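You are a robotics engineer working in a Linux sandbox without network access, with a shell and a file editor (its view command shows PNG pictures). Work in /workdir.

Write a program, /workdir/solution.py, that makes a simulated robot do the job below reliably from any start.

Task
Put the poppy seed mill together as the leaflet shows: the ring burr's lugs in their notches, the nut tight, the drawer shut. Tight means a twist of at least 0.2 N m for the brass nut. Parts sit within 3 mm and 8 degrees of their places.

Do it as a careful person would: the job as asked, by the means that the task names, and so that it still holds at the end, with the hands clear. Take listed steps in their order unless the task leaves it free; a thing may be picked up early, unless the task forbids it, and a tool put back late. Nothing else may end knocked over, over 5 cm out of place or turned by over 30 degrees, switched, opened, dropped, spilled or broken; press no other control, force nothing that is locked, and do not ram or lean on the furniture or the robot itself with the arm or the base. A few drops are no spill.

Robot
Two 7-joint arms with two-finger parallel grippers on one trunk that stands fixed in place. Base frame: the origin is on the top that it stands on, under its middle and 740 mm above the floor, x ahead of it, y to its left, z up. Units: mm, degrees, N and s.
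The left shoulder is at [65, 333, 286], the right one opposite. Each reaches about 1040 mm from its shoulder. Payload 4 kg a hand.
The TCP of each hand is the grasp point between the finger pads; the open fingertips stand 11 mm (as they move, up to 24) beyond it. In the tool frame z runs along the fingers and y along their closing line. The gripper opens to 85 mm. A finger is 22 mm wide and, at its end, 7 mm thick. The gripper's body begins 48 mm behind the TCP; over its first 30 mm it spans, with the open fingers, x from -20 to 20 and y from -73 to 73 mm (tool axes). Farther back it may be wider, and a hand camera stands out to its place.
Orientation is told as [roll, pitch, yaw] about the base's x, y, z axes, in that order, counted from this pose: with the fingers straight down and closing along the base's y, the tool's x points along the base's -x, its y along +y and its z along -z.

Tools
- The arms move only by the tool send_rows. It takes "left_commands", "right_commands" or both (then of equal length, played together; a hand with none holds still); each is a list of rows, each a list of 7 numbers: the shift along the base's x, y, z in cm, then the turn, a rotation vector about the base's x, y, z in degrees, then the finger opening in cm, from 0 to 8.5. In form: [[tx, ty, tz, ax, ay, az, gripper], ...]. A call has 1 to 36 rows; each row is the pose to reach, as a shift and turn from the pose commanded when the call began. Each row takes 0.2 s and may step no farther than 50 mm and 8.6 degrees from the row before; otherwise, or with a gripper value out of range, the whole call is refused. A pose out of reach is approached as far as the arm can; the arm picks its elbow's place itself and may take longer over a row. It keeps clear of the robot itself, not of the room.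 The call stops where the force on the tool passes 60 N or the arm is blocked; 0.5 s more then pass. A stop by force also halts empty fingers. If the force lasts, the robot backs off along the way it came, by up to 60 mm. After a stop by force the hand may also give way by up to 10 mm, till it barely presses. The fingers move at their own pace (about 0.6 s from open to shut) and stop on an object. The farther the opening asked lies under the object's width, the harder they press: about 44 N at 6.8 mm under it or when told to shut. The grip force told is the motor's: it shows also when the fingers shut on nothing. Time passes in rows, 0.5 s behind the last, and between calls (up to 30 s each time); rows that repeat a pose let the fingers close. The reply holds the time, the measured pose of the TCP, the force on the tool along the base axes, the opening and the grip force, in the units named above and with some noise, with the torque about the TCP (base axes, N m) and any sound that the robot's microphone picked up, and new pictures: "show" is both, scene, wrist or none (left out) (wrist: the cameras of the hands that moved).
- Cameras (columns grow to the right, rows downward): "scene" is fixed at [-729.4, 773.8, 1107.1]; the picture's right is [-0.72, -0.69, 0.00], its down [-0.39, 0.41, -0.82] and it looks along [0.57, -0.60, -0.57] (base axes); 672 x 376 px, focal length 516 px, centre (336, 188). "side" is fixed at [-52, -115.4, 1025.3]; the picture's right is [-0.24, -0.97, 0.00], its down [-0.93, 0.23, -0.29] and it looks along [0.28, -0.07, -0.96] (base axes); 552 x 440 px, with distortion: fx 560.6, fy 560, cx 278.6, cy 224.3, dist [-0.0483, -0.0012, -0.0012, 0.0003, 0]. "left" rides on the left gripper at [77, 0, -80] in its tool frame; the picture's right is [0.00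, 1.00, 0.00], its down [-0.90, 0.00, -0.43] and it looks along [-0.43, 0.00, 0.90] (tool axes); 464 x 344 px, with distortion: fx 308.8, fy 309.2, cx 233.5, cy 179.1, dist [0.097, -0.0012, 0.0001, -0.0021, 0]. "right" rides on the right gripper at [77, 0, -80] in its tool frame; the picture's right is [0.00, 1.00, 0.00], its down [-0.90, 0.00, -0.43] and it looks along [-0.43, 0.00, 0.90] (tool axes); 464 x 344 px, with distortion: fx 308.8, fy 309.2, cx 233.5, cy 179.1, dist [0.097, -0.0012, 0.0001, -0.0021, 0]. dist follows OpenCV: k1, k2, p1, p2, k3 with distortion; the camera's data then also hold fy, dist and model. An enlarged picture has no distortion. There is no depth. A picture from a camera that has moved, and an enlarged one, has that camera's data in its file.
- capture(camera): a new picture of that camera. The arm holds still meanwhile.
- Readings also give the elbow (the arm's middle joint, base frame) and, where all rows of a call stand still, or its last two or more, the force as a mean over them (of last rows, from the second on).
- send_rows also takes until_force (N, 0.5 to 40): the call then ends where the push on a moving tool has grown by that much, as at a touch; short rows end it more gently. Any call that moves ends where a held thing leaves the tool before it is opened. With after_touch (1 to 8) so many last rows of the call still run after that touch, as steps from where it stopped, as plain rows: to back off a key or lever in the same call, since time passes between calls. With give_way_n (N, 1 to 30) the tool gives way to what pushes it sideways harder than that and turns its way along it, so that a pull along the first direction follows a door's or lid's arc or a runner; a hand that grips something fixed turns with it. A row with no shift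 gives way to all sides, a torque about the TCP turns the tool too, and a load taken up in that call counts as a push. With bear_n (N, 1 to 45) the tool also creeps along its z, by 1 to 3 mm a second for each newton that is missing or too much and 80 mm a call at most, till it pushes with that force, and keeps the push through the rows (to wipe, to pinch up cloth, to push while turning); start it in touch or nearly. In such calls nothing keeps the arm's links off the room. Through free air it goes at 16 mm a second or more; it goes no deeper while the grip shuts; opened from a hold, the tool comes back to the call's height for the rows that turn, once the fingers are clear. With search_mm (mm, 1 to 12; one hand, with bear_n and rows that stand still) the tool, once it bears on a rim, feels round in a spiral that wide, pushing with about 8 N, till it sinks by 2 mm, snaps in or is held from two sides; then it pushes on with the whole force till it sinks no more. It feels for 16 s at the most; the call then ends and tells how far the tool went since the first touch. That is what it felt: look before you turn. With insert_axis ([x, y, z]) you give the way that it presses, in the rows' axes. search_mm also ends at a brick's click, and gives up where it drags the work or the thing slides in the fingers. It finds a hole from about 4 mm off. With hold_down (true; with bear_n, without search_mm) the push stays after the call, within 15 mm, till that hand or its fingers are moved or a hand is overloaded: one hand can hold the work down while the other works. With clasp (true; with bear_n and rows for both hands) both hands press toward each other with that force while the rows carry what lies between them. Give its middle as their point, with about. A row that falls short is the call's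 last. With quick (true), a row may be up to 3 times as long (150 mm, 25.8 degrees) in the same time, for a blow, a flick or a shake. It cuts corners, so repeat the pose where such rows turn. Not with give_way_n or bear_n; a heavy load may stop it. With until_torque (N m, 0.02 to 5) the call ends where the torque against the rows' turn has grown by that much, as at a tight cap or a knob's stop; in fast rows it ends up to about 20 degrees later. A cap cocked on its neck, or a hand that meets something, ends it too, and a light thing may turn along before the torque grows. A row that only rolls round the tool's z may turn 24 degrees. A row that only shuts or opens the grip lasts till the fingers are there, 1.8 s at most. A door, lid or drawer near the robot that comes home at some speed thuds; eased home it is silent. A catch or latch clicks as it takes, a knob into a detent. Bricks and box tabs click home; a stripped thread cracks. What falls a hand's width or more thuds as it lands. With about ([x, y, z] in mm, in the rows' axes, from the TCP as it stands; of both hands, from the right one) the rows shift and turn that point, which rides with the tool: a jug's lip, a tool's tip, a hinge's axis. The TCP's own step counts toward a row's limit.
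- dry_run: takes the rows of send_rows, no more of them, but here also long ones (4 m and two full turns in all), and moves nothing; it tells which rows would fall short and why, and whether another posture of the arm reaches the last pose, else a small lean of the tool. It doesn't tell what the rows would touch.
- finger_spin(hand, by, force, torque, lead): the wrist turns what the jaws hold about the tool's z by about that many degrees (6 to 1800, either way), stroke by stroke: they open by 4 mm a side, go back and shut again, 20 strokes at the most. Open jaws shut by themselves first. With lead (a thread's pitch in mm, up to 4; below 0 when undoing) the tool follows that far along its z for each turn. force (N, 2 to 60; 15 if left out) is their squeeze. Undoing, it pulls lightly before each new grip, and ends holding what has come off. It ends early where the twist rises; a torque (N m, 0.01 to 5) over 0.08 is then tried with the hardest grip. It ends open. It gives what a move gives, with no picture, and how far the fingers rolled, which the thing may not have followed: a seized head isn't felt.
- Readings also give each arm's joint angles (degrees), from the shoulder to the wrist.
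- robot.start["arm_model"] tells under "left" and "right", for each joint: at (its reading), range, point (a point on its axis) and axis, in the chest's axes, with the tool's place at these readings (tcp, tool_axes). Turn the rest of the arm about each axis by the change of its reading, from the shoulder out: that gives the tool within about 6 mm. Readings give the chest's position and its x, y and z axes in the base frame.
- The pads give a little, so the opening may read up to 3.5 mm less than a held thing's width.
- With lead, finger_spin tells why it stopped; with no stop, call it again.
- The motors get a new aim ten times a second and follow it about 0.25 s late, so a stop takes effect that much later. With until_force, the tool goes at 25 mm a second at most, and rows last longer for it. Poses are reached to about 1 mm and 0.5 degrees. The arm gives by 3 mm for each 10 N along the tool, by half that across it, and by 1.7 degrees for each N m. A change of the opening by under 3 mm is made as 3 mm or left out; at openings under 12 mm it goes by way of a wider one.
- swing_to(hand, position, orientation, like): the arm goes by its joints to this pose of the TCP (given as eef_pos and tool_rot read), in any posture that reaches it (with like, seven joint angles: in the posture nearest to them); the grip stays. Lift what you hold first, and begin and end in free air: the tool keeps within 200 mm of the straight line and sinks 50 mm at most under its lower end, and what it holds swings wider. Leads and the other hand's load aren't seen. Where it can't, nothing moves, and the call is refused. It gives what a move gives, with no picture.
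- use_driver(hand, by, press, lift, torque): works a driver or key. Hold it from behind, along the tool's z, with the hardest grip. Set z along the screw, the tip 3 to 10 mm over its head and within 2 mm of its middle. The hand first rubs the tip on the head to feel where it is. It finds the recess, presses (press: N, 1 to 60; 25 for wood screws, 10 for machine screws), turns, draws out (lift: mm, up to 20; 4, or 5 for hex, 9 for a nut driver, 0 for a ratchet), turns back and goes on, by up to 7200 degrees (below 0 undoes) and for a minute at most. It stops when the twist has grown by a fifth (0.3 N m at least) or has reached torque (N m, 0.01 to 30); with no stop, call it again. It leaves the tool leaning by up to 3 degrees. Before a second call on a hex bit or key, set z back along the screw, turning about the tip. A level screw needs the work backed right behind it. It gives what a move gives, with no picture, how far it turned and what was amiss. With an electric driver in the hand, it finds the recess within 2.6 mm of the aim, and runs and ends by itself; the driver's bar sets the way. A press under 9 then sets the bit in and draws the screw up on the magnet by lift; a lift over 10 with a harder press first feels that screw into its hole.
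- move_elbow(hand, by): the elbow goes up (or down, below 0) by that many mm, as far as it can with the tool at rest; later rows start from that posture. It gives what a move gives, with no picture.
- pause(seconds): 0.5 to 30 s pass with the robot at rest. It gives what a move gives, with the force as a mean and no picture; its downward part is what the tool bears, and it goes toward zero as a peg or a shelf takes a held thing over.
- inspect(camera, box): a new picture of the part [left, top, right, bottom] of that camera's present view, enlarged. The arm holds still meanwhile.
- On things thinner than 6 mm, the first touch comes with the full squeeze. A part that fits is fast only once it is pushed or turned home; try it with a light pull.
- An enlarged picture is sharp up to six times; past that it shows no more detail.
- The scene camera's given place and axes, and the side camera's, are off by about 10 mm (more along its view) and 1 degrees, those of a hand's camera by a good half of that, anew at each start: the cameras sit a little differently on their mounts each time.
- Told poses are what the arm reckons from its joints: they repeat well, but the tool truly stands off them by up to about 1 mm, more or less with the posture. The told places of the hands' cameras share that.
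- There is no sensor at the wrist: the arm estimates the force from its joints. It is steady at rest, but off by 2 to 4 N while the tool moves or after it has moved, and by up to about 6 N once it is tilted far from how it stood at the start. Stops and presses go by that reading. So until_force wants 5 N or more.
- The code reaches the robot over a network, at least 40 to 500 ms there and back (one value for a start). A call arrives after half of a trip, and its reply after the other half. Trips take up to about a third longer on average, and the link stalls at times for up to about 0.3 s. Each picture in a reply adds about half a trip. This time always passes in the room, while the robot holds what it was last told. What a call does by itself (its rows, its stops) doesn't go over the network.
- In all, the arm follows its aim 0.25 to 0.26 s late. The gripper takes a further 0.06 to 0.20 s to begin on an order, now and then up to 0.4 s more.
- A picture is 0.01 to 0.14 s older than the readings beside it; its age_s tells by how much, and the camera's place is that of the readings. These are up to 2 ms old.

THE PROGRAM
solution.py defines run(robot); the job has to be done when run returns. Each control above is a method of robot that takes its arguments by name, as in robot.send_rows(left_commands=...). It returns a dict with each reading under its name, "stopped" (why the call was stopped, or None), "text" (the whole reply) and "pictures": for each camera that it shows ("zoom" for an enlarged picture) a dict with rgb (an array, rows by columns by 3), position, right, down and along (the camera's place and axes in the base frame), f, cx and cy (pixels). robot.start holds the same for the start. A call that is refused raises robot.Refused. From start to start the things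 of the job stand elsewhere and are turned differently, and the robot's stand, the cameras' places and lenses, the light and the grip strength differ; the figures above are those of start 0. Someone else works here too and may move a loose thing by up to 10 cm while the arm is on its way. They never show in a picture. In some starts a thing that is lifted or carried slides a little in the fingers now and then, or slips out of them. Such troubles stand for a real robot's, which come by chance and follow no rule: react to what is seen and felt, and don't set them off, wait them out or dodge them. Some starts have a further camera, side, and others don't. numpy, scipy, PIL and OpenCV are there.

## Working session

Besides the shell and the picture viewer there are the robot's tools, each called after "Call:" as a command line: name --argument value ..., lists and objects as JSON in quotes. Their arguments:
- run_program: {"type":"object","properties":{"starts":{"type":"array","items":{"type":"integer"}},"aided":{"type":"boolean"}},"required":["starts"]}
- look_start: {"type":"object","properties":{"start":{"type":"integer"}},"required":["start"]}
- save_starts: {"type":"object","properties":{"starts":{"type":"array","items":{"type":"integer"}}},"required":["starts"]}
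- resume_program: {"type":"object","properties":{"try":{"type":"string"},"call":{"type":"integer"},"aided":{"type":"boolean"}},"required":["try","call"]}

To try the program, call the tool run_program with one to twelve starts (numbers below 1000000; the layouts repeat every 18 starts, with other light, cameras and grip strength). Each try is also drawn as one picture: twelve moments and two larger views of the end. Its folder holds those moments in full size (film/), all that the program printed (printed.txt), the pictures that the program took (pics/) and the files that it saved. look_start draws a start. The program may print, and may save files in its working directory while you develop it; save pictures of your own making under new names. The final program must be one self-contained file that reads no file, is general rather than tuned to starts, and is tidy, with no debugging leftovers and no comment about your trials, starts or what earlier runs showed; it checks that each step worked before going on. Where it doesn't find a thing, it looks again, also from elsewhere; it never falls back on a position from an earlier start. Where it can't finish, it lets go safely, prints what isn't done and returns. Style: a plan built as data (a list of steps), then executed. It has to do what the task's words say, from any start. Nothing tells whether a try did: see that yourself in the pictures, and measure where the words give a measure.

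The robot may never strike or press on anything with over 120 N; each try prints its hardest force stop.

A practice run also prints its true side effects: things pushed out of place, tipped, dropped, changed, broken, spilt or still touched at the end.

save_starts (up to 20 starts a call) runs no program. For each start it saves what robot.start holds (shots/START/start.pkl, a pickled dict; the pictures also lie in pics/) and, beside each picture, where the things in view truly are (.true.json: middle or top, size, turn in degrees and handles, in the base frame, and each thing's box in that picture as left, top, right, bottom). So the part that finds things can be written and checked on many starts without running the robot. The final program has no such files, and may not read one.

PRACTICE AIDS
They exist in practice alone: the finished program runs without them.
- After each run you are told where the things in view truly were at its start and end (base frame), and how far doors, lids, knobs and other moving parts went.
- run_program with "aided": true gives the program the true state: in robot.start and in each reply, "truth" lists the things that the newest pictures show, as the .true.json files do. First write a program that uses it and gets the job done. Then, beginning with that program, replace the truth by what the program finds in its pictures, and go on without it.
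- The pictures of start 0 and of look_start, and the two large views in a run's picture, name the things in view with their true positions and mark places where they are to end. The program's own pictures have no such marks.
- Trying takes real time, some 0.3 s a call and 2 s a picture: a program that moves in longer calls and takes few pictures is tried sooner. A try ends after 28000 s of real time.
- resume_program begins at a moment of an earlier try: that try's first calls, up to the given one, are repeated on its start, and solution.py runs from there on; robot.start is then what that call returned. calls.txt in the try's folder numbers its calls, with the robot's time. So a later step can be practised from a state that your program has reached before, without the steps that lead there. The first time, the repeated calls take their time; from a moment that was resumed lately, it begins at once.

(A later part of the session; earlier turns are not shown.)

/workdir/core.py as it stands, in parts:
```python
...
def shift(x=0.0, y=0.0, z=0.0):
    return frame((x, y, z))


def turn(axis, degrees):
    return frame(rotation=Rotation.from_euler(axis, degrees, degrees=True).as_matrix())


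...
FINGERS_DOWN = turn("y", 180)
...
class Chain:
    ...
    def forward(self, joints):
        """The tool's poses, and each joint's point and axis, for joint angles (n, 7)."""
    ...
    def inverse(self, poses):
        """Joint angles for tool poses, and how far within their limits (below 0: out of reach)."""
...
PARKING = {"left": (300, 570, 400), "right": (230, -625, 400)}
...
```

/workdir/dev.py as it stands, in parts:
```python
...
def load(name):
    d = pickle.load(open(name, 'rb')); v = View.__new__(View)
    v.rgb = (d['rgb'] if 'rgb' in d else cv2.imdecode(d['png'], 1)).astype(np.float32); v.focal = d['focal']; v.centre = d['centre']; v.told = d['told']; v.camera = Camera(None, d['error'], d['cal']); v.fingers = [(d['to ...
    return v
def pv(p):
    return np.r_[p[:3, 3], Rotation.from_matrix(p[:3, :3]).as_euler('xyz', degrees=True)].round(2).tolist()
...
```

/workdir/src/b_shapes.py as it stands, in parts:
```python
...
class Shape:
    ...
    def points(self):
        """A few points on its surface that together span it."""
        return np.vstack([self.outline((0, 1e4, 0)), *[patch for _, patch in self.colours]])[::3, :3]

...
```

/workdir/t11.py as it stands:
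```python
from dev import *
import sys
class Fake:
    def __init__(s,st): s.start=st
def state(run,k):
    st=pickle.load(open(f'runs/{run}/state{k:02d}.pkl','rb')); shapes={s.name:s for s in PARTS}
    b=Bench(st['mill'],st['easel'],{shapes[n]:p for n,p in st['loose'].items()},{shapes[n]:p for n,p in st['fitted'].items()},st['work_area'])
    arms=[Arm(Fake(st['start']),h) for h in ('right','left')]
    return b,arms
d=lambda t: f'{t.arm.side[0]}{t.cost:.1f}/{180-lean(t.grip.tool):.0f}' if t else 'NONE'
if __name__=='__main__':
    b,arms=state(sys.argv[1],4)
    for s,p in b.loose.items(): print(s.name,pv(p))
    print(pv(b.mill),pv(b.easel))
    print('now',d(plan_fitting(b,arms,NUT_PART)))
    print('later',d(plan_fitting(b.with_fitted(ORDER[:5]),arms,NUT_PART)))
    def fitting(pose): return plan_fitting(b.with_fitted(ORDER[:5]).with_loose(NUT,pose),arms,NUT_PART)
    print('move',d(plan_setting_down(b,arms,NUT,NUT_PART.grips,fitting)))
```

Call:
run_program --starts '[456,457,458,459,460,461,466,467,468,471,472,473]'

```text
start 456: the program ran to its end; ended at 1400 s after 498 calls; force stops 0; side effects: none; picture: runs/052_start456/film.png
truly, at the start (base frame, mm): thrust washer middle [235.0, -525.0, 4.0], turned 7.0 degrees; cone burr middle [356.0, -435.0, 13.0], turned 16.0 degrees; ring burr middle [316.0, -536.0, 17.0], turned -11.0 degrees; brass funnel middle [333.0, -173.0, 20.0], turned 63.0 degrees; crank middle [245.0, -311.0, 21.0], turned -62.0 degrees; seed drawer middle [178.0, -443.0, 19.0], turned -91.0 degrees; brass nut middle [351.0, -325.0, 7.0], turned -136.0 degrees; gingerbread tree middle [502.0, 65.0, 50.0], turned -90.0 degrees; gingerbread tree middle [460.0, 65.0, 50.0], turned -90.0 degrees; gingerbread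 man middle [418.0, 65.0, 44.0], turned -90.0 degrees; sugar snowman middle [410.0, -25.0, 24.0], turned -90.0 degrees; biscuit rack middle [418.0, 65.0, 10.0], turned -90.0 degrees; gingerbread fence middle [376.0, 65.0, 29.0], turned -90.0 degrees; gingerbread fence middle [334.0, 65.0, 29.0], turned -90.0 degrees; leaflet middle [634.0, 265.0, 133.0], turned -90.0 degrees; leaflet middle [602.0, -304.0, 133.0], turned -93.0 degrees
truly, at the end (base frame, mm): thrust washer middle [420.0, -345.0, 62.0], turned 43.0 degrees; cone burr middle [420.0, -345.0, 79.0], turned 16.0 degrees; ring burr middle [420.0, -346.0, 75.0], turned 91.0 degrees; brass funnel middle [421.0, -345.0, 102.0], turned 45.0 degrees; crank middle [420.0, -383.0, 148.0], turned -91.0 degrees; seed drawer middle [400.0, -345.0, 27.0], turned -90.0 degrees; brass nut middle [420.0, -345.0, 147.0], turned 169.0 degrees
#131 t374 set the ring burr's lugs in their notches: the ring burr slipped out of the fingers
#190 t488 set the funnel on the ring burr: the brass funnel slipped out of the fingers
#285 t788 put the nut on the thread: the brass nut has slid in the fingers
#495 t1379 The mill is put together.

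start 457: the program ran to its end; ended at 1001 s after 387 calls; force stops 0; side effects: none; picture: runs/052_start457/film.png
truly, at the start (base frame, mm): thrust washer middle [223.0, -205.0, 4.0], turned -66.0 degrees; cone burr middle [311.0, -215.0, 13.0], turned -96.0 degrees; ring burr middle [401.0, -306.0, 17.0], turned -49.0 degrees; brass funnel middle [392.0, 66.0, 20.0], turned -69.0 degrees; crank middle [227.0, -286.0, 21.0], turned -109.0 degrees; seed drawer middle [207.0, -33.0, 19.0], turned 138.0 degrees; brass nut middle [142.0, -211.0, 7.0], turned -143.0 degrees; leaflet middle [625.0, -125.0, 133.0], turned -91.0 degrees; sugar snowman middle [410.0, 175.0, 24.0], turned -90.0 degrees
truly, at the end (base frame, mm): thrust washer middle [420.0, -144.0, 62.0], turned -43.0 degrees; cone burr middle [420.0, -145.0, 79.0], turned -84.0 degrees; ring burr middle [420.0, -145.0, 75.0], turned -89.0 degrees; brass funnel middle [420.0, -145.0, 102.0], turned -84.0 degrees; crank middle [419.0, -183.0, 148.0], turned -92.0 degrees; seed drawer middle [400.0, -145.0, 27.0], turned -90.0 degrees; brass nut middle [420.0, -145.0, 147.0], turned -138.0 degrees; gingerbread roof middle [265.0, 672.0, 10.0], turned -90.0 degrees; iced cake board middle [370.0, 465.0, 11.0], turned -90.0 degrees; biscuit rack middle [435.0, 705.0, 10.0], turned -90.0 degrees
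#384 t981 The mill is put together.

start 458: the program ran to its end; ended at 1156 s after 525 calls; force stops 0; side effects: none; picture: runs/052_start458/film.png
truly, at the start (base frame, mm): thrust washer middle [423.0, -304.0, 4.0], turned 169.0 degrees; cone burr middle [307.0, -256.0, 13.0], turned -136.0 degrees; ring burr middle [164.0, -297.0, 17.0], turned -171.0 degrees; brass funnel middle [399.0, 13.0, 20.0], turned -178.0 degrees; crank middle [317.0, -83.0, 21.0], turned -95.0 degrees; seed drawer middle [184.0, -181.0, 19.0], turned 76.0 degrees; brass nut middle [313.0, -321.0, 7.0], turned 169.0 degrees; leaflet middle [637.0, -129.0, 133.0], turned -89.0 degrees; sugar snowman middle [410.0, 175.0, 24.0], turned -90.0 degrees
truly, at the end (base frame, mm): thrust washer middle [420.0, -145.0, 62.0], turned 157.0 degrees; cone burr middle [420.0, -145.0, 79.0], turned -119.0 degrees; ring burr middle [420.0, -144.0, 75.0], turned -90.0 degrees; brass funnel middle [420.0, -145.0, 102.0], turned -178.0 degrees; crank middle [419.0, -183.0, 148.0], turned -91.0 degrees; seed drawer middle [400.0, -144.0, 27.0], turned -90.0 degrees; brass nut middle [420.0, -145.0, 147.0], turned 163.0 degrees; iced cake board middle [370.0, 465.0, 11.0], turned -90.0 degrees
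#134 t306 set the ring burr's lugs in their notches: the left arm was stopped: stopped in row 7 (left hand): the held thing left the tool; the commanded pose is now the measured one
#235 t429 set the ring burr's lugs in their notches: the ring burr does not go in
#522 t1136 The mill is put together.

start 459: the program ran to its end; ended at 1155 s after 406 calls; force stops 0; side effects: none; picture: runs/052_start459/film.png
truly, at the start (base frame, mm): thrust washer middle [228.0, -336.0, 4.0], turned 50.0 degrees; cone burr middle [165.0, -296.0, 13.0], turned -102.0 degrees; ring burr middle [420.0, -304.0, 17.0], turned -83.0 degrees; brass funnel middle [454.0, 19.0, 20.0], turned 6.0 degrees; crank middle [319.0, -260.0, 21.0], turned 40.0 degrees; seed drawer middle [292.0, -89.0, 19.0], turned 113.0 degrees; brass nut middle [144.0, -117.0, 7.0], turned 31.0 degrees; leaflet middle [637.0, -163.0, 133.0], turned -89.0 degrees
truly, at the end (base frame, mm): thrust washer middle [420.0, -145.0, 62.0], turned 73.0 degrees; cone burr middle [420.0, -145.0, 79.0], turned -69.0 degrees; ring burr middle [420.0, -144.0, 75.0], turned -90.0 degrees; brass funnel middle [421.0, -145.0, 102.0], turned 22.0 degrees; crank middle [419.0, -183.0, 148.0], turned -92.0 degrees; seed drawer middle [400.0, -145.0, 27.0], turned -90.0 degrees; brass nut middle [420.0, -145.0, 147.0], turned 32.0 degrees; gingerbread wall middle [414.0, 705.0, 40.0], turned -90.0 degrees; gingerbread roof middle [265.0, 672.0, 10.0], turned -90.0 degrees; iced cake board middle [370.0, 465.0, 11.0], turned -90.0 degrees; biscuit rack middle [435.0, 705.0, 10.0], turned -90.0 degrees
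#403 t1134 The mill is put together.

start 460: the program ran to its end; ended at 1095 s after 394 calls; force stops 0; side effects: none; picture: runs/052_start460/film.png
truly, at the start (base frame, mm): thrust washer middle [111.0, -220.0, 4.0], turned 47.0 degrees; cone burr middle [359.0, -339.0, 13.0], turned -41.0 degrees; ring burr middle [311.0, -218.0, 17.0], turned -130.0 degrees; brass funnel middle [172.0, 61.0, 20.0], turned -100.0 degrees; crank middle [328.0, -92.0, 21.0], turned 108.0 degrees; seed drawer middle [302.0, 65.0, 19.0], turned -9.0 degrees; brass nut middle [159.0, -280.0, 7.0], turned -29.0 degrees; leaflet middle [615.0, -122.0, 133.0], turned -83.0 degrees
truly, at the end (base frame, mm): thrust washer middle [420.0, -145.0, 62.0], turned 88.0 degrees; cone burr middle [420.0, -145.0, 79.0], turned -24.0 degrees; ring burr middle [420.0, -145.0, 75.0], turned -89.0 degrees; brass funnel middle [420.0, -145.0, 102.0], turned -69.0 degrees; crank middle [420.0, -183.0, 148.0], turned -91.0 degrees; seed drawer middle [400.0, -145.0, 27.0], turned -90.0 degrees; brass nut middle [420.0, -145.0, 147.0], turned -25.0 degrees; iced cake board middle [370.0, 465.0, 11.0], turned -90.0 degrees
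#391 t1075 The mill is put together.

start 461: the program ran to its end; ended at 1403 s after 548 calls; force stops 0; side effects: none; picture: runs/052_start461/film.png
truly, at the start (base frame, mm): thrust washer middle [124.0, -605.0, 4.0], turned -170.0 degrees; cone burr middle [343.0, -355.0, 13.0], turned -73.0 degrees; ring burr middle [258.0, -641.0, 17.0], turned 60.0 degrees; brass funnel middle [417.0, -244.0, 20.0], turned -140.0 degrees; crank middle [229.0, -534.0, 21.0], turned 149.0 degrees; seed drawer middle [199.0, -291.0, 19.0], turned 143.0 degrees; brass nut middle [295.0, -424.0, 7.0], turned -19.0 degrees; gingerbread tree middle [502.0, -35.0, 50.0], turned -90.0 degrees; gingerbread tree middle [460.0, -35.0, 50.0], turned -90.0 degrees; gingerbread man middle [418.0, -35.0, 44.0], turned -90.0 degrees; leaflet middle [634.0, 165.0, 133.0], turned -90.0 degrees; biscuit rack middle [418.0, -35.0, 10.0], turned -90.0 degrees; gingerbread fence middle [376.0, -35.0, 29.0], turned -90.0 degrees; sugar snowman middle [410.0, -125.0, 24.0], turned -90.0 degrees; gingerbread fence middle [334.0, -35.0, 29.0], turned -90.0 degrees; iced cake board middle [370.0, 165.0, 11.0], turned -90.0 degrees
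truly, at the end (base frame, mm): cone burr middle [420.0, -445.0, 79.0], turned -124.0 degrees; ring burr middle [420.0, -445.0, 75.0], turned 90.0 degrees; brass funnel middle [420.0, -445.0, 102.0], turned -77.0 degrees; crank middle [420.0, -483.0, 148.0], turned -91.0 degrees; seed drawer middle [400.0, -446.0, 27.0], turned -90.0 degrees; brass nut middle [420.0, -445.0, 147.0], turned -45.0 degrees; gingerbread wall middle [414.0, 405.0, 40.0], turned -90.0 degrees; gingerbread roof middle [265.0, 372.0, 10.0], turned -90.0 degrees; biscuit rack middle [435.0, 405.0, 10.0], turned -90.0 degrees
#94 t263 put the cone burr on the shaft: the fingers shut on something else than the cone burr
#204 t457 set the funnel on the ring burr: the brass funnel has slid in the fingers
#235 t556 set the funnel on the ring burr: the brass funnel has slid in the fingers
#484 t1247 put the drawer in its opening: the left arm was stopped: stopped in row 5 (left hand): the held thing left the tool; the commanded pose is now the measured one
#546 t1390 The mill is put together.

start 466: the program ran to its end; ended at 1124 s after 431 calls; force stops 0; side effects: none; picture: runs/052_start466/film.png
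truly, at the start (base frame, mm): thrust washer middle [346.0, -80.0, 4.0], turned 53.0 degrees; cone burr middle [218.0, -165.0, 13.0], turned 4.0 degrees; ring burr middle [225.0, -320.0, 17.0], turned 31.0 degrees; brass funnel middle [368.0, 17.0, 20.0], turned 9.0 degrees; crank middle [303.0, -133.0, 21.0], turned -169.0 degrees; seed drawer middle [181.0, 23.0, 19.0], turned 12.0 degrees; brass nut middle [380.0, -311.0, 7.0], turned 144.0 degrees; leaflet middle [612.0, -161.0, 133.0], turned -89.0 degrees; sugar snowman middle [410.0, 175.0, 24.0], turned -90.0 degrees
truly, at the end (base frame, mm): thrust washer middle [420.0, -145.0, 62.0], turned 47.0 degrees; cone burr middle [420.0, -145.0, 79.0], turned 27.0 degrees; ring burr middle [420.0, -145.0, 75.0], turned 89.0 degrees; brass funnel middle [420.0, -145.0, 102.0], turned 12.0 degrees; crank middle [420.0, -183.0, 148.0], turned -91.0 degrees; seed drawer middle [400.0, -146.0, 27.0], turned -90.0 degrees; brass nut middle [420.0, -145.0, 147.0], turned 134.0 degrees; iced cake board middle [370.0, 465.0, 11.0], turned -90.0 degrees
#129 t342 set the ring burr's lugs in their notches: the fingers shut on something else than the ring burr
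#428 t1105 The mill is put together.

start 467: the program ran to its end; ended at 1135 s after 448 calls; force stops 0; side effects: none; picture: runs/052_start467/film.png
truly, at the start (base frame, mm): thrust washer middle [197.0, -199.0, 4.0], turned 140.0 degrees; cone burr middle [103.0, -149.0, 13.0], turned -80.0 degrees; ring burr middle [342.0, -282.0, 17.0], turned 127.0 degrees; brass funnel middle [260.0, 7.0, 20.0], turned -52.0 degrees; crank middle [204.0, -144.0, 21.0], turned 177.0 degrees; seed drawer middle [110.0, 15.0, 19.0], turned 164.0 degrees; brass nut middle [233.0, -352.0, 7.0], turned -111.0 degrees; leaflet middle [535.0, -155.0, 133.0], turned -88.0 degrees; sugar snowman middle [310.0, 175.0, 24.0], turned -90.0 degrees; gingerbread tree middle [360.0, 265.0, 50.0], turned -90.0 degrees; gingerbread tree middle [402.0, 265.0, 50.0], turned -90.0 degrees; gingerbread man middle [318.0, 265.0, 44.0], turned -90.0 degrees; green gumdrop middle [175.0, 176.0, 9.0], turned -90.0 degrees
truly, at the end (base frame, mm): thrust washer middle [320.0, -145.0, 62.0], turned 159.0 degrees; cone burr middle [320.0, -145.0, 79.0], turned -45.0 degrees; ring burr middle [320.0, -145.0, 75.0], turned 89.0 degrees; brass funnel middle [320.0, -145.0, 102.0], turned -83.0 degrees; crank middle [319.0, -183.0, 148.0], turned -91.0 degrees; seed drawer middle [300.0, -145.0, 27.0], turned -90.0 degrees; brass nut middle [320.0, -145.0, 147.0], turned -121.0 degrees; leaflet middle [534.0, 465.0, 133.0], turned -90.0 degrees; iced cake board middle [270.0, 465.0, 11.0], turned -90.0 degrees
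#224 t524 put the crank on the shaft's hexagon: the crank has slid in the fingers
#445 t1115 The mill is put together.

start 468: the program ran to its end; ended at 1641 s after 589 calls; force stops 0; side effects: none; picture: runs/052_start468/film.png
truly, at the start (base frame, mm): thrust washer middle [379.0, -335.0, 4.0], turned -123.0 degrees; cone burr middle [280.0, -238.0, 13.0], turned -98.0 degrees; ring burr middle [193.0, -147.0, 17.0], turned -103.0 degrees; brass funnel middle [252.0, 70.0, 20.0], turned 27.0 degrees; crank middle [192.0, -341.0, 21.0], turned -68.0 degrees; seed drawer middle [126.0, 41.0, 19.0], turned -173.0 degrees; brass nut middle [221.0, -59.0, 7.0], turned 55.0 degrees; leaflet middle [537.0, -134.0, 133.0], turned -90.0 degrees; sugar snowman middle [310.0, 175.0, 24.0], turned -90.0 degrees; gingerbread tree middle [402.0, 265.0, 50.0], turned -90.0 degrees
truly, at the end (base frame, mm): thrust washer middle [321.0, -145.0, 62.0], turned -116.0 degrees; cone burr middle [320.0, -145.0, 79.0], turned -86.0 degrees; ring burr middle [320.0, -145.0, 75.0], turned -89.0 degrees; brass funnel middle [320.0, -145.0, 102.0], turned -2.0 degrees; crank middle [320.0, -183.0, 148.0], turned -91.0 degrees; seed drawer middle [300.0, -145.0, 27.0], turned -90.0 degrees; brass nut middle [320.0, -145.0, 147.0], turned 28.0 degrees; leaflet middle [534.0, 465.0, 133.0], turned -90.0 degrees; iced cake board middle [270.0, 465.0, 11.0], turned -90.0 degrees; biscuit rack middle [335.0, 705.0, 10.0], turned -90.0 degrees
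#171 t381 set the funnel on the ring burr: the brass funnel has slid in the fingers
#231 t562 put the crank on the shaft's hexagon: the fingers did not get round the crank
#256 t642 put the crank on the shaft's hexagon: the fingers did not get round the crank
#281 t734 put the crank on the shaft's hexagon: the fingers did not get round the crank
#306 t820 put the crank on the shaft's hexagon: the fingers did not get round the crank
#331 t930 put the crank on the shaft's hexagon: the fingers did not get round the crank
#518 t1451 put the drawer in its opening: the seed drawer has slid in the fingers
#584 t1621 The mill is put together.

start 471: the program ran to its end; ended at 1249 s after 426 calls; force stops 0; side effects: none; picture: runs/052_start471/film.png
truly, at the start (base frame, mm): thrust washer middle [160.0, -401.0, 4.0], turned 147.0 degrees; cone burr middle [381.0, -421.0, 13.0], turned 156.0 degrees; ring burr middle [425.0, -338.0, 17.0], turned 103.0 degrees; brass funnel middle [388.0, -17.0, 20.0], turned -112.0 degrees; crank middle [231.0, -243.0, 21.0], turned -12.0 degrees; seed drawer middle [225.0, -13.0, 19.0], turned -120.0 degrees; brass nut middle [214.0, -326.0, 7.0], turned 131.0 degrees; leaflet middle [581.0, -223.0, 133.0], turned -88.0 degrees; sugar snowman middle [360.0, 125.0, 24.0], turned -90.0 degrees; gingerbread tree middle [452.0, 215.0, 50.0], turned -90.0 degrees; gingerbread tree middle [410.0, 215.0, 50.0], turned -90.0 degrees; gingerbread man middle [368.0, 215.0, 44.0], turned -90.0 degrees; biscuit rack middle [368.0, 215.0, 10.0], turned -90.0 degrees
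truly, at the end (base frame, mm): thrust washer middle [370.0, -195.0, 62.0], turned -171.0 degrees; cone burr middle [371.0, -195.0, 79.0], turned -157.0 degrees; ring burr middle [370.0, -194.0, 75.0], turned 90.0 degrees; brass funnel middle [371.0, -195.0, 102.0], turned -157.0 degrees; crank middle [370.0, -233.0, 148.0], turned -91.0 degrees; seed drawer middle [350.0, -194.0, 27.0], turned -90.0 degrees; brass nut middle [370.0, -195.0, 147.0], turned 119.0 degrees; gingerbread wall middle [364.0, 655.0, 40.0], turned -90.0 degrees; gingerbread roof middle [215.0, 622.0, 10.0], turned -90.0 degrees; biscuit rack middle [385.0, 655.0, 10.0], turned -90.0 degrees; iced cake board middle [320.0, 415.0, 11.0], turned -90.0 degrees; leaflet middle [584.0, 415.0, 133.0], turned -90.0 degrees
#95 t290 put the cone burr on the shaft: the fingers shut on something else than the cone burr
#423 t1228 The mill is put together.

start 472: the program ran to its end; ended at 1152 s after 450 calls; force stops 0; side effects: none; picture: runs/052_start472/film.png
truly, at the start (base frame, mm): thrust washer middle [205.0, -295.0, 4.0], turned -94.0 degrees; cone burr middle [214.0, -231.0, 13.0], turned 33.0 degrees; ring burr middle [345.0, -290.0, 17.0], turned 102.0 degrees; brass funnel middle [316.0, 23.0, 20.0], turned 62.0 degrees; crank middle [26.0, -121.0, 21.0], turned 139.0 degrees; seed drawer middle [123.0, 47.0, 19.0], turned -20.0 degrees; brass nut middle [193.0, -343.0, 7.0], turned 73.0 degrees; leaflet middle [532.0, -164.0, 133.0], turned -91.0 degrees; gingerbread tree middle [402.0, 265.0, 50.0], turned -90.0 degrees; sugar snowman middle [310.0, 175.0, 24.0], turned -90.0 degrees
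truly, at the end (base frame, mm): thrust washer middle [320.0, -146.0, 62.0], turned -77.0 degrees; cone burr middle [319.0, -145.0, 79.0], turned 48.0 degrees; ring burr middle [320.0, -146.0, 75.0], turned 89.0 degrees; brass funnel middle [320.0, -145.0, 102.0], turned 31.0 degrees; crank middle [319.0, -183.0, 148.0], turned -92.0 degrees; seed drawer middle [300.0, -144.0, 27.0], turned -90.0 degrees; brass nut middle [320.0, -145.0, 147.0], turned 65.0 degrees; leaflet middle [534.0, 465.0, 133.0], turned -90.0 degrees; iced cake board middle [270.0, 465.0, 11.0], turned -90.0 degrees
#354 t905 put the drawer in its opening: the fingers shut on something else than the seed drawer
#447 t1132 The mill is put together.

start 473: the program ran to its end; ended at 1102 s after 471 calls; force stops 0; side effects: none; picture: runs/052_start473/film.png
truly, at the start (base frame, mm): thrust washer middle [361.0, -215.0, 4.0], turned 128.0 degrees; cone burr middle [282.0, -344.0, 13.0], turned 54.0 degrees; ring burr middle [175.0, -310.0, 17.0], turned -162.0 degrees; brass funnel middle [316.0, 83.0, 20.0], turned -90.0 degrees; crank middle [447.0, -303.0, 21.0], turned -138.0 degrees; seed drawer middle [161.0, -63.0, 19.0], turned -161.0 degrees; brass nut middle [495.0, -177.0, 7.0], turned 133.0 degrees; leaflet middle [630.0, -69.0, 133.0], turned -91.0 degrees; sugar snowman middle [410.0, 175.0, 24.0], turned -90.0 degrees; gingerbread tree middle [502.0, 265.0, 50.0], turned -90.0 degrees; gingerbread tree middle [460.0, 265.0, 50.0], turned -90.0 degrees
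truly, at the end (base frame, mm): thrust washer middle [420.0, -144.0, 62.0], turned 126.0 degrees; cone burr middle [420.0, -144.0, 79.0], turned 67.0 degrees; ring burr middle [420.0, -144.0, 75.0], turned -90.0 degrees; brass funnel middle [421.0, -145.0, 102.0], turned -102.0 degrees; crank middle [420.0, -183.0, 148.0], turned -91.0 degrees; seed drawer middle [400.0, -144.0, 27.0], turned -90.0 degrees; brass nut middle [420.0, -145.0, 147.0], turned 70.0 degrees; gingerbread wall middle [414.0, 705.0, 40.0], turned -90.0 degrees; gingerbread roof middle [265.0, 672.0, 10.0], turned -90.0 degrees; iced cake board middle [370.0, 465.0, 11.0], turned -90.0 degrees; biscuit rack middle [435.0, 705.0, 10.0], turned -90.0 degrees
#88 t253 put the thrust washer on the shaft: the thrust washer slipped out of the fingers
#468 t1083 The mill is put together.
```

```bash
cd /workdir; grep -A75 "put the crank on the shaft's hexagon cpu" runs/052_start468/log.txt | cut -c1-260; sed -n 222,234p runs/052_start468/calls.txt | cut -c1-260
```

```text
== #218 t490 put the crank on the shaft's hexagon cpu 166
  mill 053_l [-0.2, -0.3, -0.1, 0.0, 0.0, 0.1]
  along 053_l brass funnel [0.1, -0.6, 81.5, -0.0, -0.2, 0.1] 0.97
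take #221 t516 crank left cost 3.3 lean 0
    #224 send_rows left hand out of reach, approached as far as the arm can: row 1 (row 1: the arm would meet the other arm; short by 22.0 mm and 0.0 degrees)
  detect 054_l crank ([177.3, -305.2, 0.0, -67.5], 0.85)
  detect 055_l crank ([177.2, -304.9, -0.0, -67.7], 0.92)
    #227 send_rows left hand out of reach, approached as far as the arm can: row 1 (row 1: the arm would meet the other arm; short by 24.0 mm and 0.0 degrees)
    #228 send_rows left hand out of reach, approached as far as the arm can: row 1 (row 1: the arm would meet the other arm; short by 24.0 mm and 0.0 degrees)
    #229 send_rows left hand out of reach, approached as far as the arm can: row 1 (row 1: the arm would meet the other arm; short by 24.0 mm and 0.0 degrees)
    #230 send_rows left hand out of reach, approached as far as the arm can: row 1 (row 1: the arm would meet the other arm; short by 6.0 mm and 0.0 degrees)
    #231 send_rows left hand out of reach, approached as far as the arm can: row 1 (row 1: the arm would meet the other arm; short by 23.0 mm and 0.0 degrees)
!! #231 t562 put the crank on the shaft's hexagon: the fingers did not get round the crank
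  mill 056_l [-0.1, -0.2, -0.0, 0.0, 0.0, -0.0]
  along 056_l crank [0.3, -0.0, 129.8, -0.1, 0.6, -90.8] 0.0
  mill 057_l [0.0, -0.4, -0.2, 0.0, 0.0, 0.1]
  along 057_l brass funnel [0.4, -0.7, 81.4, -0.1, -0.2, 0.1] 0.97
  detect 058_l crank ([177.9, -305.1, -0.0, -67.7], 0.97)
  tipped 058_l crank None
take #244 t608 crank left cost 4.7 lean 0
    #249 send_rows left hand out of reach, approached as far as the arm can: row 1 (row 1: the arm would meet the other arm; short by 17.0 mm and 0.0 degrees)
  detect 059_l crank ([177.3, -305.4, 0.0, -67.7], 0.92)
  detect 060_l crank ([177.3, -305.4, -0.0, -67.8], 0.93)
    #252 send_rows left hand out of reach, approached as far as the arm can: row 1 (row 1: the arm would meet the other arm; short by 24.0 mm and 0.0 degrees)
    #253 send_rows left hand out of reach, approached as far as the arm can: row 1 (row 1: the arm would meet the other arm; short by 24.0 mm and 0.0 degrees)
    #254 send_rows left hand out of reach, approached as far as the arm can: row 1 (row 1: the arm would meet the other arm; short by 24.0 mm and 0.0 degrees)
    #255 send_rows left hand out of reach, approached as far as the arm can: row 1 (row 1: the arm would meet the other arm; short by 6.0 mm and 0.0 degrees)
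    #256 send_rows left hand out of reach, approached as far as the arm can: row 1 (row 1: the arm would meet the other arm; short by 22.0 mm and 0.0 degrees)
!! #256 t642 put the crank on the shaft's hexagon: the fingers did not get round the crank
  mill 061_l [-0.1, -0.1, 0.1, 0.0, 0.0, -0.1]
  along 061_l crank [-0.4, -0.3, 139.0, -0.0, -1.0, -90.8] 0.0
  mill 062_l [-0.0, -0.2, -0.2, 0.0, 0.0, 0.1]
  along 062_l brass funnel [0.3, -0.5, 81.5, -0.0, -0.3, 0.1] 0.97
  detect 063_l crank ([177.8, -305.0, -0.0, -67.8], 0.96)
  tipped 063_l crank None
take #270 t700 crank left cost 5.1 lean 0
    #274 send_rows left hand out of reach, approached as far as the arm can: row 1 (row 1: the arm would meet the other arm; short by 20.0 mm and 0.0 degrees)
  detect 064_l crank ([177.6, -305.4, -0.0, -67.6], 0.86)
  detect 065_l crank ([177.6, -305.0, -0.0, -67.8], 0.92)
    #277 send_rows left hand out of reach, approached as far as the arm can: row 1 (row 1: the arm would meet the other arm; short by 24.0 mm and 0.0 degrees)
    #278 send_rows left hand out of reach, approached as far as the arm can: row 1 (row 1: the arm would meet the other arm; short by 24.0 mm and 0.0 degrees)
    #279 send_rows left hand out of reach, approached as far as the arm can: row 1 (row 1: the arm would meet the other arm; short by 24.0 mm and 0.0 degrees)
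    #280 send_rows left hand out of reach, approached as far as the arm can: row 1 (row 1: the arm would meet the other arm; short by 5.0 mm and 0.0 degrees)
    #281 send_rows left hand out of reach, approached as far as the arm can: row 1 (row 1: the arm would meet the other arm; short by 23.0 mm and 0.0 degrees)
!! #281 t734 put the crank on the shaft's hexagon: the fingers did not get round the crank
  mill 066_l [-0.2, -0.3, -0.0, 0.0, 0.0, 0.0]
  along 066_l crank [0.0, 0.3, 139.9, -0.3, -0.7, -91.4] -0.0
  mill 067_l [-0.1, -0.3, -0.2, 0.0, 0.0, 0.0]
  along 067_l brass funnel [0.2, -0.7, 81.3, -0.1, -0.2, 0.0] 0.97
  detect 068_l crank ([177.7, -305.1, -0.0, -67.7], 0.96)
  tipped 068_l crank None
take #294 t783 crank left cost 6.6 lean 0
    #299 send_rows left hand out of reach, approached as far as the arm can: row 1 (row 1: the arm would meet the other arm; short by 19.0 mm and 0.0 degrees)
  detect 069_l crank ([177.4, -305.5, 0.0, -67.7], 0.91)
  detect 070_l crank ([177.5, -305.5, -0.0, -67.8], 0.93)
    #302 send_rows left hand out of reach, approached as far as the arm can: row 1 (row 1: the arm would meet the other arm; short by 24.0 mm and 0.0 degrees)
    #303 send_rows left hand out of reach, approached as far as the arm can: row 1 (row 1: the arm would meet the other arm; short by 24.0 mm and 0.0 degrees)
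    #304 send_rows left hand out of reach, approached as far as the arm can: row 1 (row 1: the arm would meet the other arm; short by 24.0 mm and 0.0 degrees)
    #305 send_rows left hand out of reach, approached as far as the arm can: row 1 (row 1: the arm would meet the other arm; short by 6.0 mm and 0.0 degrees)
    #306 send_rows left hand out of reach, approached as far as the arm can: row 1 (row 1: the arm would meet the other arm; short by 22.0 mm and 0.0 degrees)
!! #306 t820 put the crank on the shaft's hexagon: the fingers did not get round the crank
  mill 071_l [0.1, -0.1, 0.1, 0.0, 0.0, -0.1]
  along 071_l crank [-0.3, -0.4, 140.4, 0.2, 0.6, -90.2] 0.0
  mill 072_l [0.0, -0.3, -0.3, 0.0, 0.0, 0.1]
  along 072_l brass funnel [0.4, -0.6, 81.4, 0.0, -0.3, 0.1] 0.97
  detect 073_l crank ([177.8, -304.8, -0.0, -67.7], 0.96)
  tipped 073_l crank None
take #320 t881 crank left cost 7.1 lean 0
    #324 send_rows left hand out of reach, approached as far as the arm can: row 1 (row 1: the arm would meet the other arm; short by 19.0 mm and 0.0 degrees)
  detect 074_l crank ([177.5, -305.6, 0.0, -67.6], 0.85)
  detect 075_l crank ([177.5, -305.4, -0.0, -67.9], 0.91)
    #327 send_rows left hand out of reach, approached as far as the arm can: row 1 (row 1: the arm would meet the other arm; short by 24.0 mm and 0.0 degrees)
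    #328 send_rows left hand out of reach, approached as far as the arm can: row 1 (row 1: the arm would meet the other arm; short by 24.0 mm and 0.0 degrees)
    #329 send_rows left hand out of reach, approached as far as the arm can: row 1 (row 1: the arm would meet the other arm; short by 24.0 mm and 0.0 degrees)
    #330 send_rows left hand out of reach, approached as far as the arm can: row 1 (row 1: the arm would meet the other arm; short by 6.0 mm and 0.0 degrees)
    #331 send_rows left hand out of reach, approached as far as the arm can: row 1 (row 1: the arm would meet the other arm; short by 23.0 mm and 0.0 degrees)
222 545.6 s send_rows
223 552.8 s swing_to
224 553.6 s send_rows
225 553.7 s inspect
226 556.8 s inspect
227 559.0 s send_rows
228 559.8 s send_rows
229 560.6 s send_rows
230 561.5 s send_rows
231 562.3 s send_rows
232 563.1 s send_rows
233 564.5 s send_rows
234 571.7 s swing_to
```

```bash
cd /workdir && grep -A45 "held thing left" runs/052_start458/log.txt | grep -v "changed by as much" | cut -c1-200 | head -48
```

```text
    #134 send_rows stopped in row 7 (left hand): the held thing left the tool; the commanded pose is now the measured one
!! #134 t306 set the ring burr's lugs in their notches: the left arm was stopped: stopped in row 7 (left hand): the held thing left the tool; the commanded pose is now the measured one
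  mill 033_l [0.2, -0.3, -0.3, 0.0, 0.0, -0.0]
  along 033_l ring burr [0.3, -0.1, 59.8, -0.7, 0.3, 91.3] 0.1
  detect 034_l ring burr ([233.8, -255.8, 0.0, 38.8], 0.81)
take #146 t322 ring burr left cost 0.7 lean 12
  detect 035_l seed drawer ([212.8, -187.5, -0.0, 166.1], 0.66)
  detect 035_l crank None
  detect 035_l brass nut ([312.1, -320.7, 0.0, 0.0], 0.8)
  detect 035_l ring burr ([234.2, -255.8, 0.0, 39.1], 0.79)
  detect 036_l ring burr ([234.2, -256.7, 0.0, 39.2], 0.81)
  push 037_l ring burr [-0.0, 0.1, 8.0] 0.78
  slide 038_l ring burr [-0.6, 0.2, -0.0, -0.0, 0.0, 0.0] 0.78 w 57.2
  taken #160 t353 w 57.2 22.1 in hand [-0.8, 0.7, -0.7, -0.2, 0.4, 7.9]
  slide 039_l ring burr [-0.4, 0.1, -0.0, -0.0, -0.0, -0.0] 0.69 w 57.2
  feel #163 t358 left [0.2, 0.2, 1.0] part [-0.0, -0.0, 163.0, -0.3, -0.2, 90.2] F [0.5, -0.1, -2.8]
  feel #167 t365 left [0.8, 0.3, 0.5] part [-0.9, -0.4, 83.5, 0.1, 0.1, 90.2] F [1.0, 0.3, -4.0]
  slide 040_l ring burr [0.1, -0.4, 0.0, 0.0, -0.0, 0.0] 0.77 w 57.2
  mill 041_l [0.2, -0.4, -0.1, 0.0, 0.0, -0.0]
  feel #172 t370 left [0.1, -0.7, -6.0] part [-0.0, 0.1, 69.9, 0.1, 0.1, 89.7] F [1.5, -2.2, -3.3]
  feel #173 t371 left [-0.1, 0.9, -0.8] part [0.4, -1.7, 84.7, -0.2, 0.4, 90.2] F [1.3, -1.0, -3.9]
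  slide 042_l ring burr [0.2, 0.2, 0.0, 0.0, -0.0, 0.0] 0.75 w 56.7
  mill 043_l [0.2, -0.5, -0.2, 0.0, 0.0, 0.0]
  feel #179 t377 left [-0.2, -0.2, -2.4] part [0.3, 0.0, 66.2, 0.2, -0.5, 90.0] F [0.7, 1.1, 2.2]
  feel #180 t378 left [0.7, -0.1, 3.3] part [-0.6, -0.5, 80.5, 0.2, 0.1, 92.1] F [1.3, 0.4, -3.9]
  slide 044_l ring burr [0.5, -0.4, 0.0, -0.0, -0.0, -0.0] 0.75 w 56.7
  mill 045_l [0.1, -0.4, -0.2, 0.0, 0.0, -0.0]
  feel #186 t383 left [-0.5, -0.1, -14.3] part [0.8, -0.4, 78.1, -0.2, 0.1, 92.0] F [2.0, -0.1, -3.2]
  feel #187 t384 left [-0.1, -0.2, -0.4] part [0.1, -0.0, 84.2, 0.1, -0.2, 88.0] F [2.6, -0.3, -2.6]
  slide 046_l ring burr [0.5, 0.4, -0.0, -0.0, -0.0, -0.0] 0.73 w 56.7
  mill 047_l [0.2, -0.4, -0.1, 0.0, 0.0, -0.0]
  feel #193 t389 left [0.1, -0.4, -12.5] part [-0.2, -0.1, 76.4, 0.3, 0.2, 87.9] F [2.2, -0.8, -3.6]
  feel #194 t390 left [0.5, 0.9, 0.0] part [-0.3, -0.2, 83.9, 0.0, -0.2, 90.2] F [0.7, -0.6, -3.4]
  slide 048_l ring burr [0.4, 0.1, 0.0, 0.0, -0.0, 0.0] 0.71 w 56.7
  mill 049_l [0.2, -0.6, 0.0, 0.0, 0.0, 0.0]
  feel #200 t396 left [0.6, 0.4, -12.3] part [-0.5, 0.1, 76.3, 0.1, -0.2, 89.6] F [0.9, -0.4, -4.0]
  feel #201 t397 left [-1.0, -0.3, -1.1] part [1.4, -1.5, 85.1, -0.2, 0.2, 90.0] F [1.7, -0.2, -2.5]
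  slide 050_l ring burr [0.5, -0.3, 0.0, 0.0, 0.0, -0.0] 0.73 w 56.7
  mill 051_l [0.2, -0.4, -0.0, 0.0, 0.0, -0.0]
  feel #206 t401 left [0.1, -1.1, -13.3] part [0.2, -0.6, 77.3, -0.1, 0.4, 89.9] F [2.2, 0.1, -3.6]
  feel #207 t402 left [-0.3, 0.3, 0.2] part [-0.7, -0.8, 83.8, 0.3, 0.0, 89.9] F [1.9, 1.2, -4.0]
  slide 052_l ring burr [0.3, 0.0, -0.0, 0.0, 0.0, -0.0] 0.7 w 56.7
```

```bash
cd /workdir && cut -c1-330 runs/050_start432/printed.txt | grep -v "^$" | head -40; cat > t42.py <<'E'
from t11 import *
import glob
b,arms=state('052_start468',9); R,L=arms
print(R.chain.points.round()); 
jr=R.chain.inverse((shift(*PARKING['right'])@turn('z',180)@FINGERS_DOWN)[None])[0]; print(jr.round(),R.chain.forward(jr)[1][0].round())
jl=L.chain.inverse((shift(*PARKING['left'])@turn('z',180)@FINGERS_DOWN)[None])[0]; print(jl.round(),L.chain.forward(jl)[1][0].round())
for f in sorted(glob.glob('runs/052_start468/v0[5-8]*_l.pkl')):
    D=pickle.load(open(f,'rb')); print(f[-10:],np.round(pv(D['tool'])),D['width'])
E
python3 t42.py; grep -c "would meet" runs/0[345]*/log.txt | grep -v ":0"
```

```text
[-57.4, 3.4, 3.3, 86.1, -0.4, 90.4, 60.9] [68.8, -354.1, 705.9]
(185, -328, 240, -69.7, array([12.]), np.float64(73.0)) REFUSED it found no way there; nothing moved left hand would fall short: row 1 (row 1: the arm would meet the other arm; short by 4.0 mm and 2.0 degrees; no clear posture reaches the last pose from here; it does with the tool turned by [-14.0, 6.0, 0.0] degrees about the ba
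(195, -328, 240, -69.7, array([22.]), np.float64(83.0)) ok
(205, -328, 240, -69.7, array([32.]), np.float64(92.0)) ok
(185, -315, 240, -69.7, array([12.]), np.float64(74.0)) REFUSED it found no way there; nothing moved left hand would fall short: row 1 (row 1: the arm would meet the other arm; short by 8.0 mm and 5.0 degrees; no clear posture reaches the last pose from here; it does with the tool turned by [-14.0, 6.0, 0.0] degrees about the ba
(185, -328, 200, -69.7, array([12.]), np.float64(73.0)) REFUSED it found no way there; nothing moved every row is in reach
(185, -328, 240, -40, array([23.]), np.float64(73.0)) ok
(185, -328, 240, -100, array([11.]), np.float64(73.0)) REFUSED it found no way there; nothing moved left hand would fall short: row 1 (row 1: the arm would meet the other arm; short by 10.0 mm and 7.0 degrees; no clear posture reaches the last pose from here; it does with the tool turned by [-30.0, 5.0, 0.0] degrees about the ba
(185, -328, 240, 110.3, array([12.]), np.float64(73.0)) REFUSED it found no way there; nothing moved left hand would fall short: row 1 (row 1: the arm would meet the other arm; short by 14.0 mm and 2.0 degrees; no clear posture reaches the last pose from here; it does with the tool turned by [-14.0, 6.0, 0.0] degrees about the b
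(175, -300, 240, -69.7, array([4.]), np.float64(67.0)) REFUSED it found no way there; nothing moved left hand would fall short: row 1 (row 1: the arm would meet the other arm; short by 17.0 mm and 10.0 degrees; no clear posture reaches the last pose from here; it does with the tool turned by [-14.0, 6.0, 0.0] degrees about the b
[[  60. -330.  158.]
 [  61. -335.  286.]
 [  93. -337.  494.]
 [ 127. -328.  701.]
 [ 309. -429.  693.]
 [ 400. -483.  689.]
 [ 400. -483.  522.]]
[[-60.   4.   0.  86.   0.  91.  60.]] [[  60. -330.  158.]
 [  55. -333.  286.]
 [  56. -347.  496.]
 [  68. -355.  706.]
 [ 177. -533.  708.]
 [ 230. -625.  710.]
 [ 230. -625.  542.]]
[[-45.   3.   0.  86.   0.  91.  45.]] [[ 60. 330. 158.]
 [ 56. 334. 286.]
 [ 61. 347. 496.]
 [ 74. 352. 706.]
 [225. 495. 708.]
 [300. 570. 710.]
 [300. 570. 542.]]
v050_l.pkl [ 272. -145.  143. -151.    0.  -90.] 4.8
v051_l.pkl [ 272. -145.  143. -151.    0.  -90.] 4.8
v052_l.pkl [311. -94. 232. 172.   9.  78.] 85.2
v053_l.pkl [311. -95. 232. 172.   9.  78.] 85.2
v054_l.pkl [ 186. -328.  238. -180.    0.  -68.] 24.0
v055_l.pkl [ 186. -328.  238. -180.    0.  -68.] 24.0
v056_l.pkl [ 313. -132.  277.  172.    9.   76.] 84.7
v057_l.pkl [310. -95. 231. 172.   9.  78.] 84.7
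v058_l.pkl [ 210. -305.  226. -180.  -25. -135.] 84.7
v059_l.pkl [ 187. -327.  234.  180.   -0.  112.] 23.5
v060_l.pkl [ 187. -327.  234.  180.   -0.  112.] 23.5
v061_l.pkl [ 283. -147.  276. -172.    9.  158.] 85.2
v062_l.pkl [311. -95. 232. 172.   9.  78.] 85.2
v063_l.pkl [ 211. -304.  226. -180.  -25. -135.] 85.2
v064_l.pkl [ 186. -327.  237. -180.    0.  -68.] 24.5
v065_l.pkl [ 186. -327.  237. -180.    0.  -68.] 24.5
v066_l.pkl [ 313. -132.  276.  172.    9.   76.] 85.2
v067_l.pkl [311. -94. 232. 172.   9.  78.] 85.2
v068_l.pkl [ 211. -305.  225. -180.  -25. -135.] 85.2
v069_l.pkl [ 187. -328.  236.  180.    0.  112.] 23.5
v070_l.pkl [ 187. -328.  236.  180.    0.  112.] 23.5
v071_l.pkl [ 283. -147.  277. -172.    9.  158.] 85.2
v072_l.pkl [311. -95. 232. 172.   9.  78.] 85.2
v073_l.pkl [ 211. -305.  226.  180.  -25. -135.] 85.2
v074_l.pkl [ 187. -327.  236.  180.   -0.  -68.] 24.0
v075_l.pkl [ 187. -327.  236.  180.   -0.  -68.] 24.0
v076_l.pkl [ 313. -132.  276.  172.    9.   76.] 85.2
v077_l.pkl [311. -95. 232. 172.   9.  78.] 85.2
v078_l.pkl [ 211. -304.  225. -180.  -25. -135.] 85.2
v079_l.pkl [ 180. -288.  100. -180.  -12.  -98.] 33.6
v080_l.pkl [ 180. -288.  100. -180.  -12.  -98.] 33.6
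v081_l.pkl [ 178. -304.   28.  180.  -12.  -98.] 21.1
v082_l.pkl [ 178. -304.   58. -180.  -12.  -98.] 21.1
v083_l.pkl [ 322. -141.  202. -180.  -12. -111.] 21.1
v084_l.pkl [ 322. -140.  170. -180.  -12. -111.] 20.9
v085_l.pkl [ 322. -140.  170. -180.  -12. -111.] 20.9
v086_l.pkl [ 313. -132.  276.  172.    9.   76.] 84.7
v087_l.pkl [ 220.  -59.  100. -180.    0.   15.] 38.4
v088_l.pkl [ 220.  -59.  100. -180.    0.   15.] 38.4
v089_l.pkl [220. -58.  26. 180.   0.  15.] 26.4
runs/030_start360/log.txt:1
runs/031_start378/log.txt:1
runs/034_start387/log.txt:1
runs/034_start389/log.txt:6
runs/043_start407/log.txt:6
runs/052_start468/log.txt:30
```

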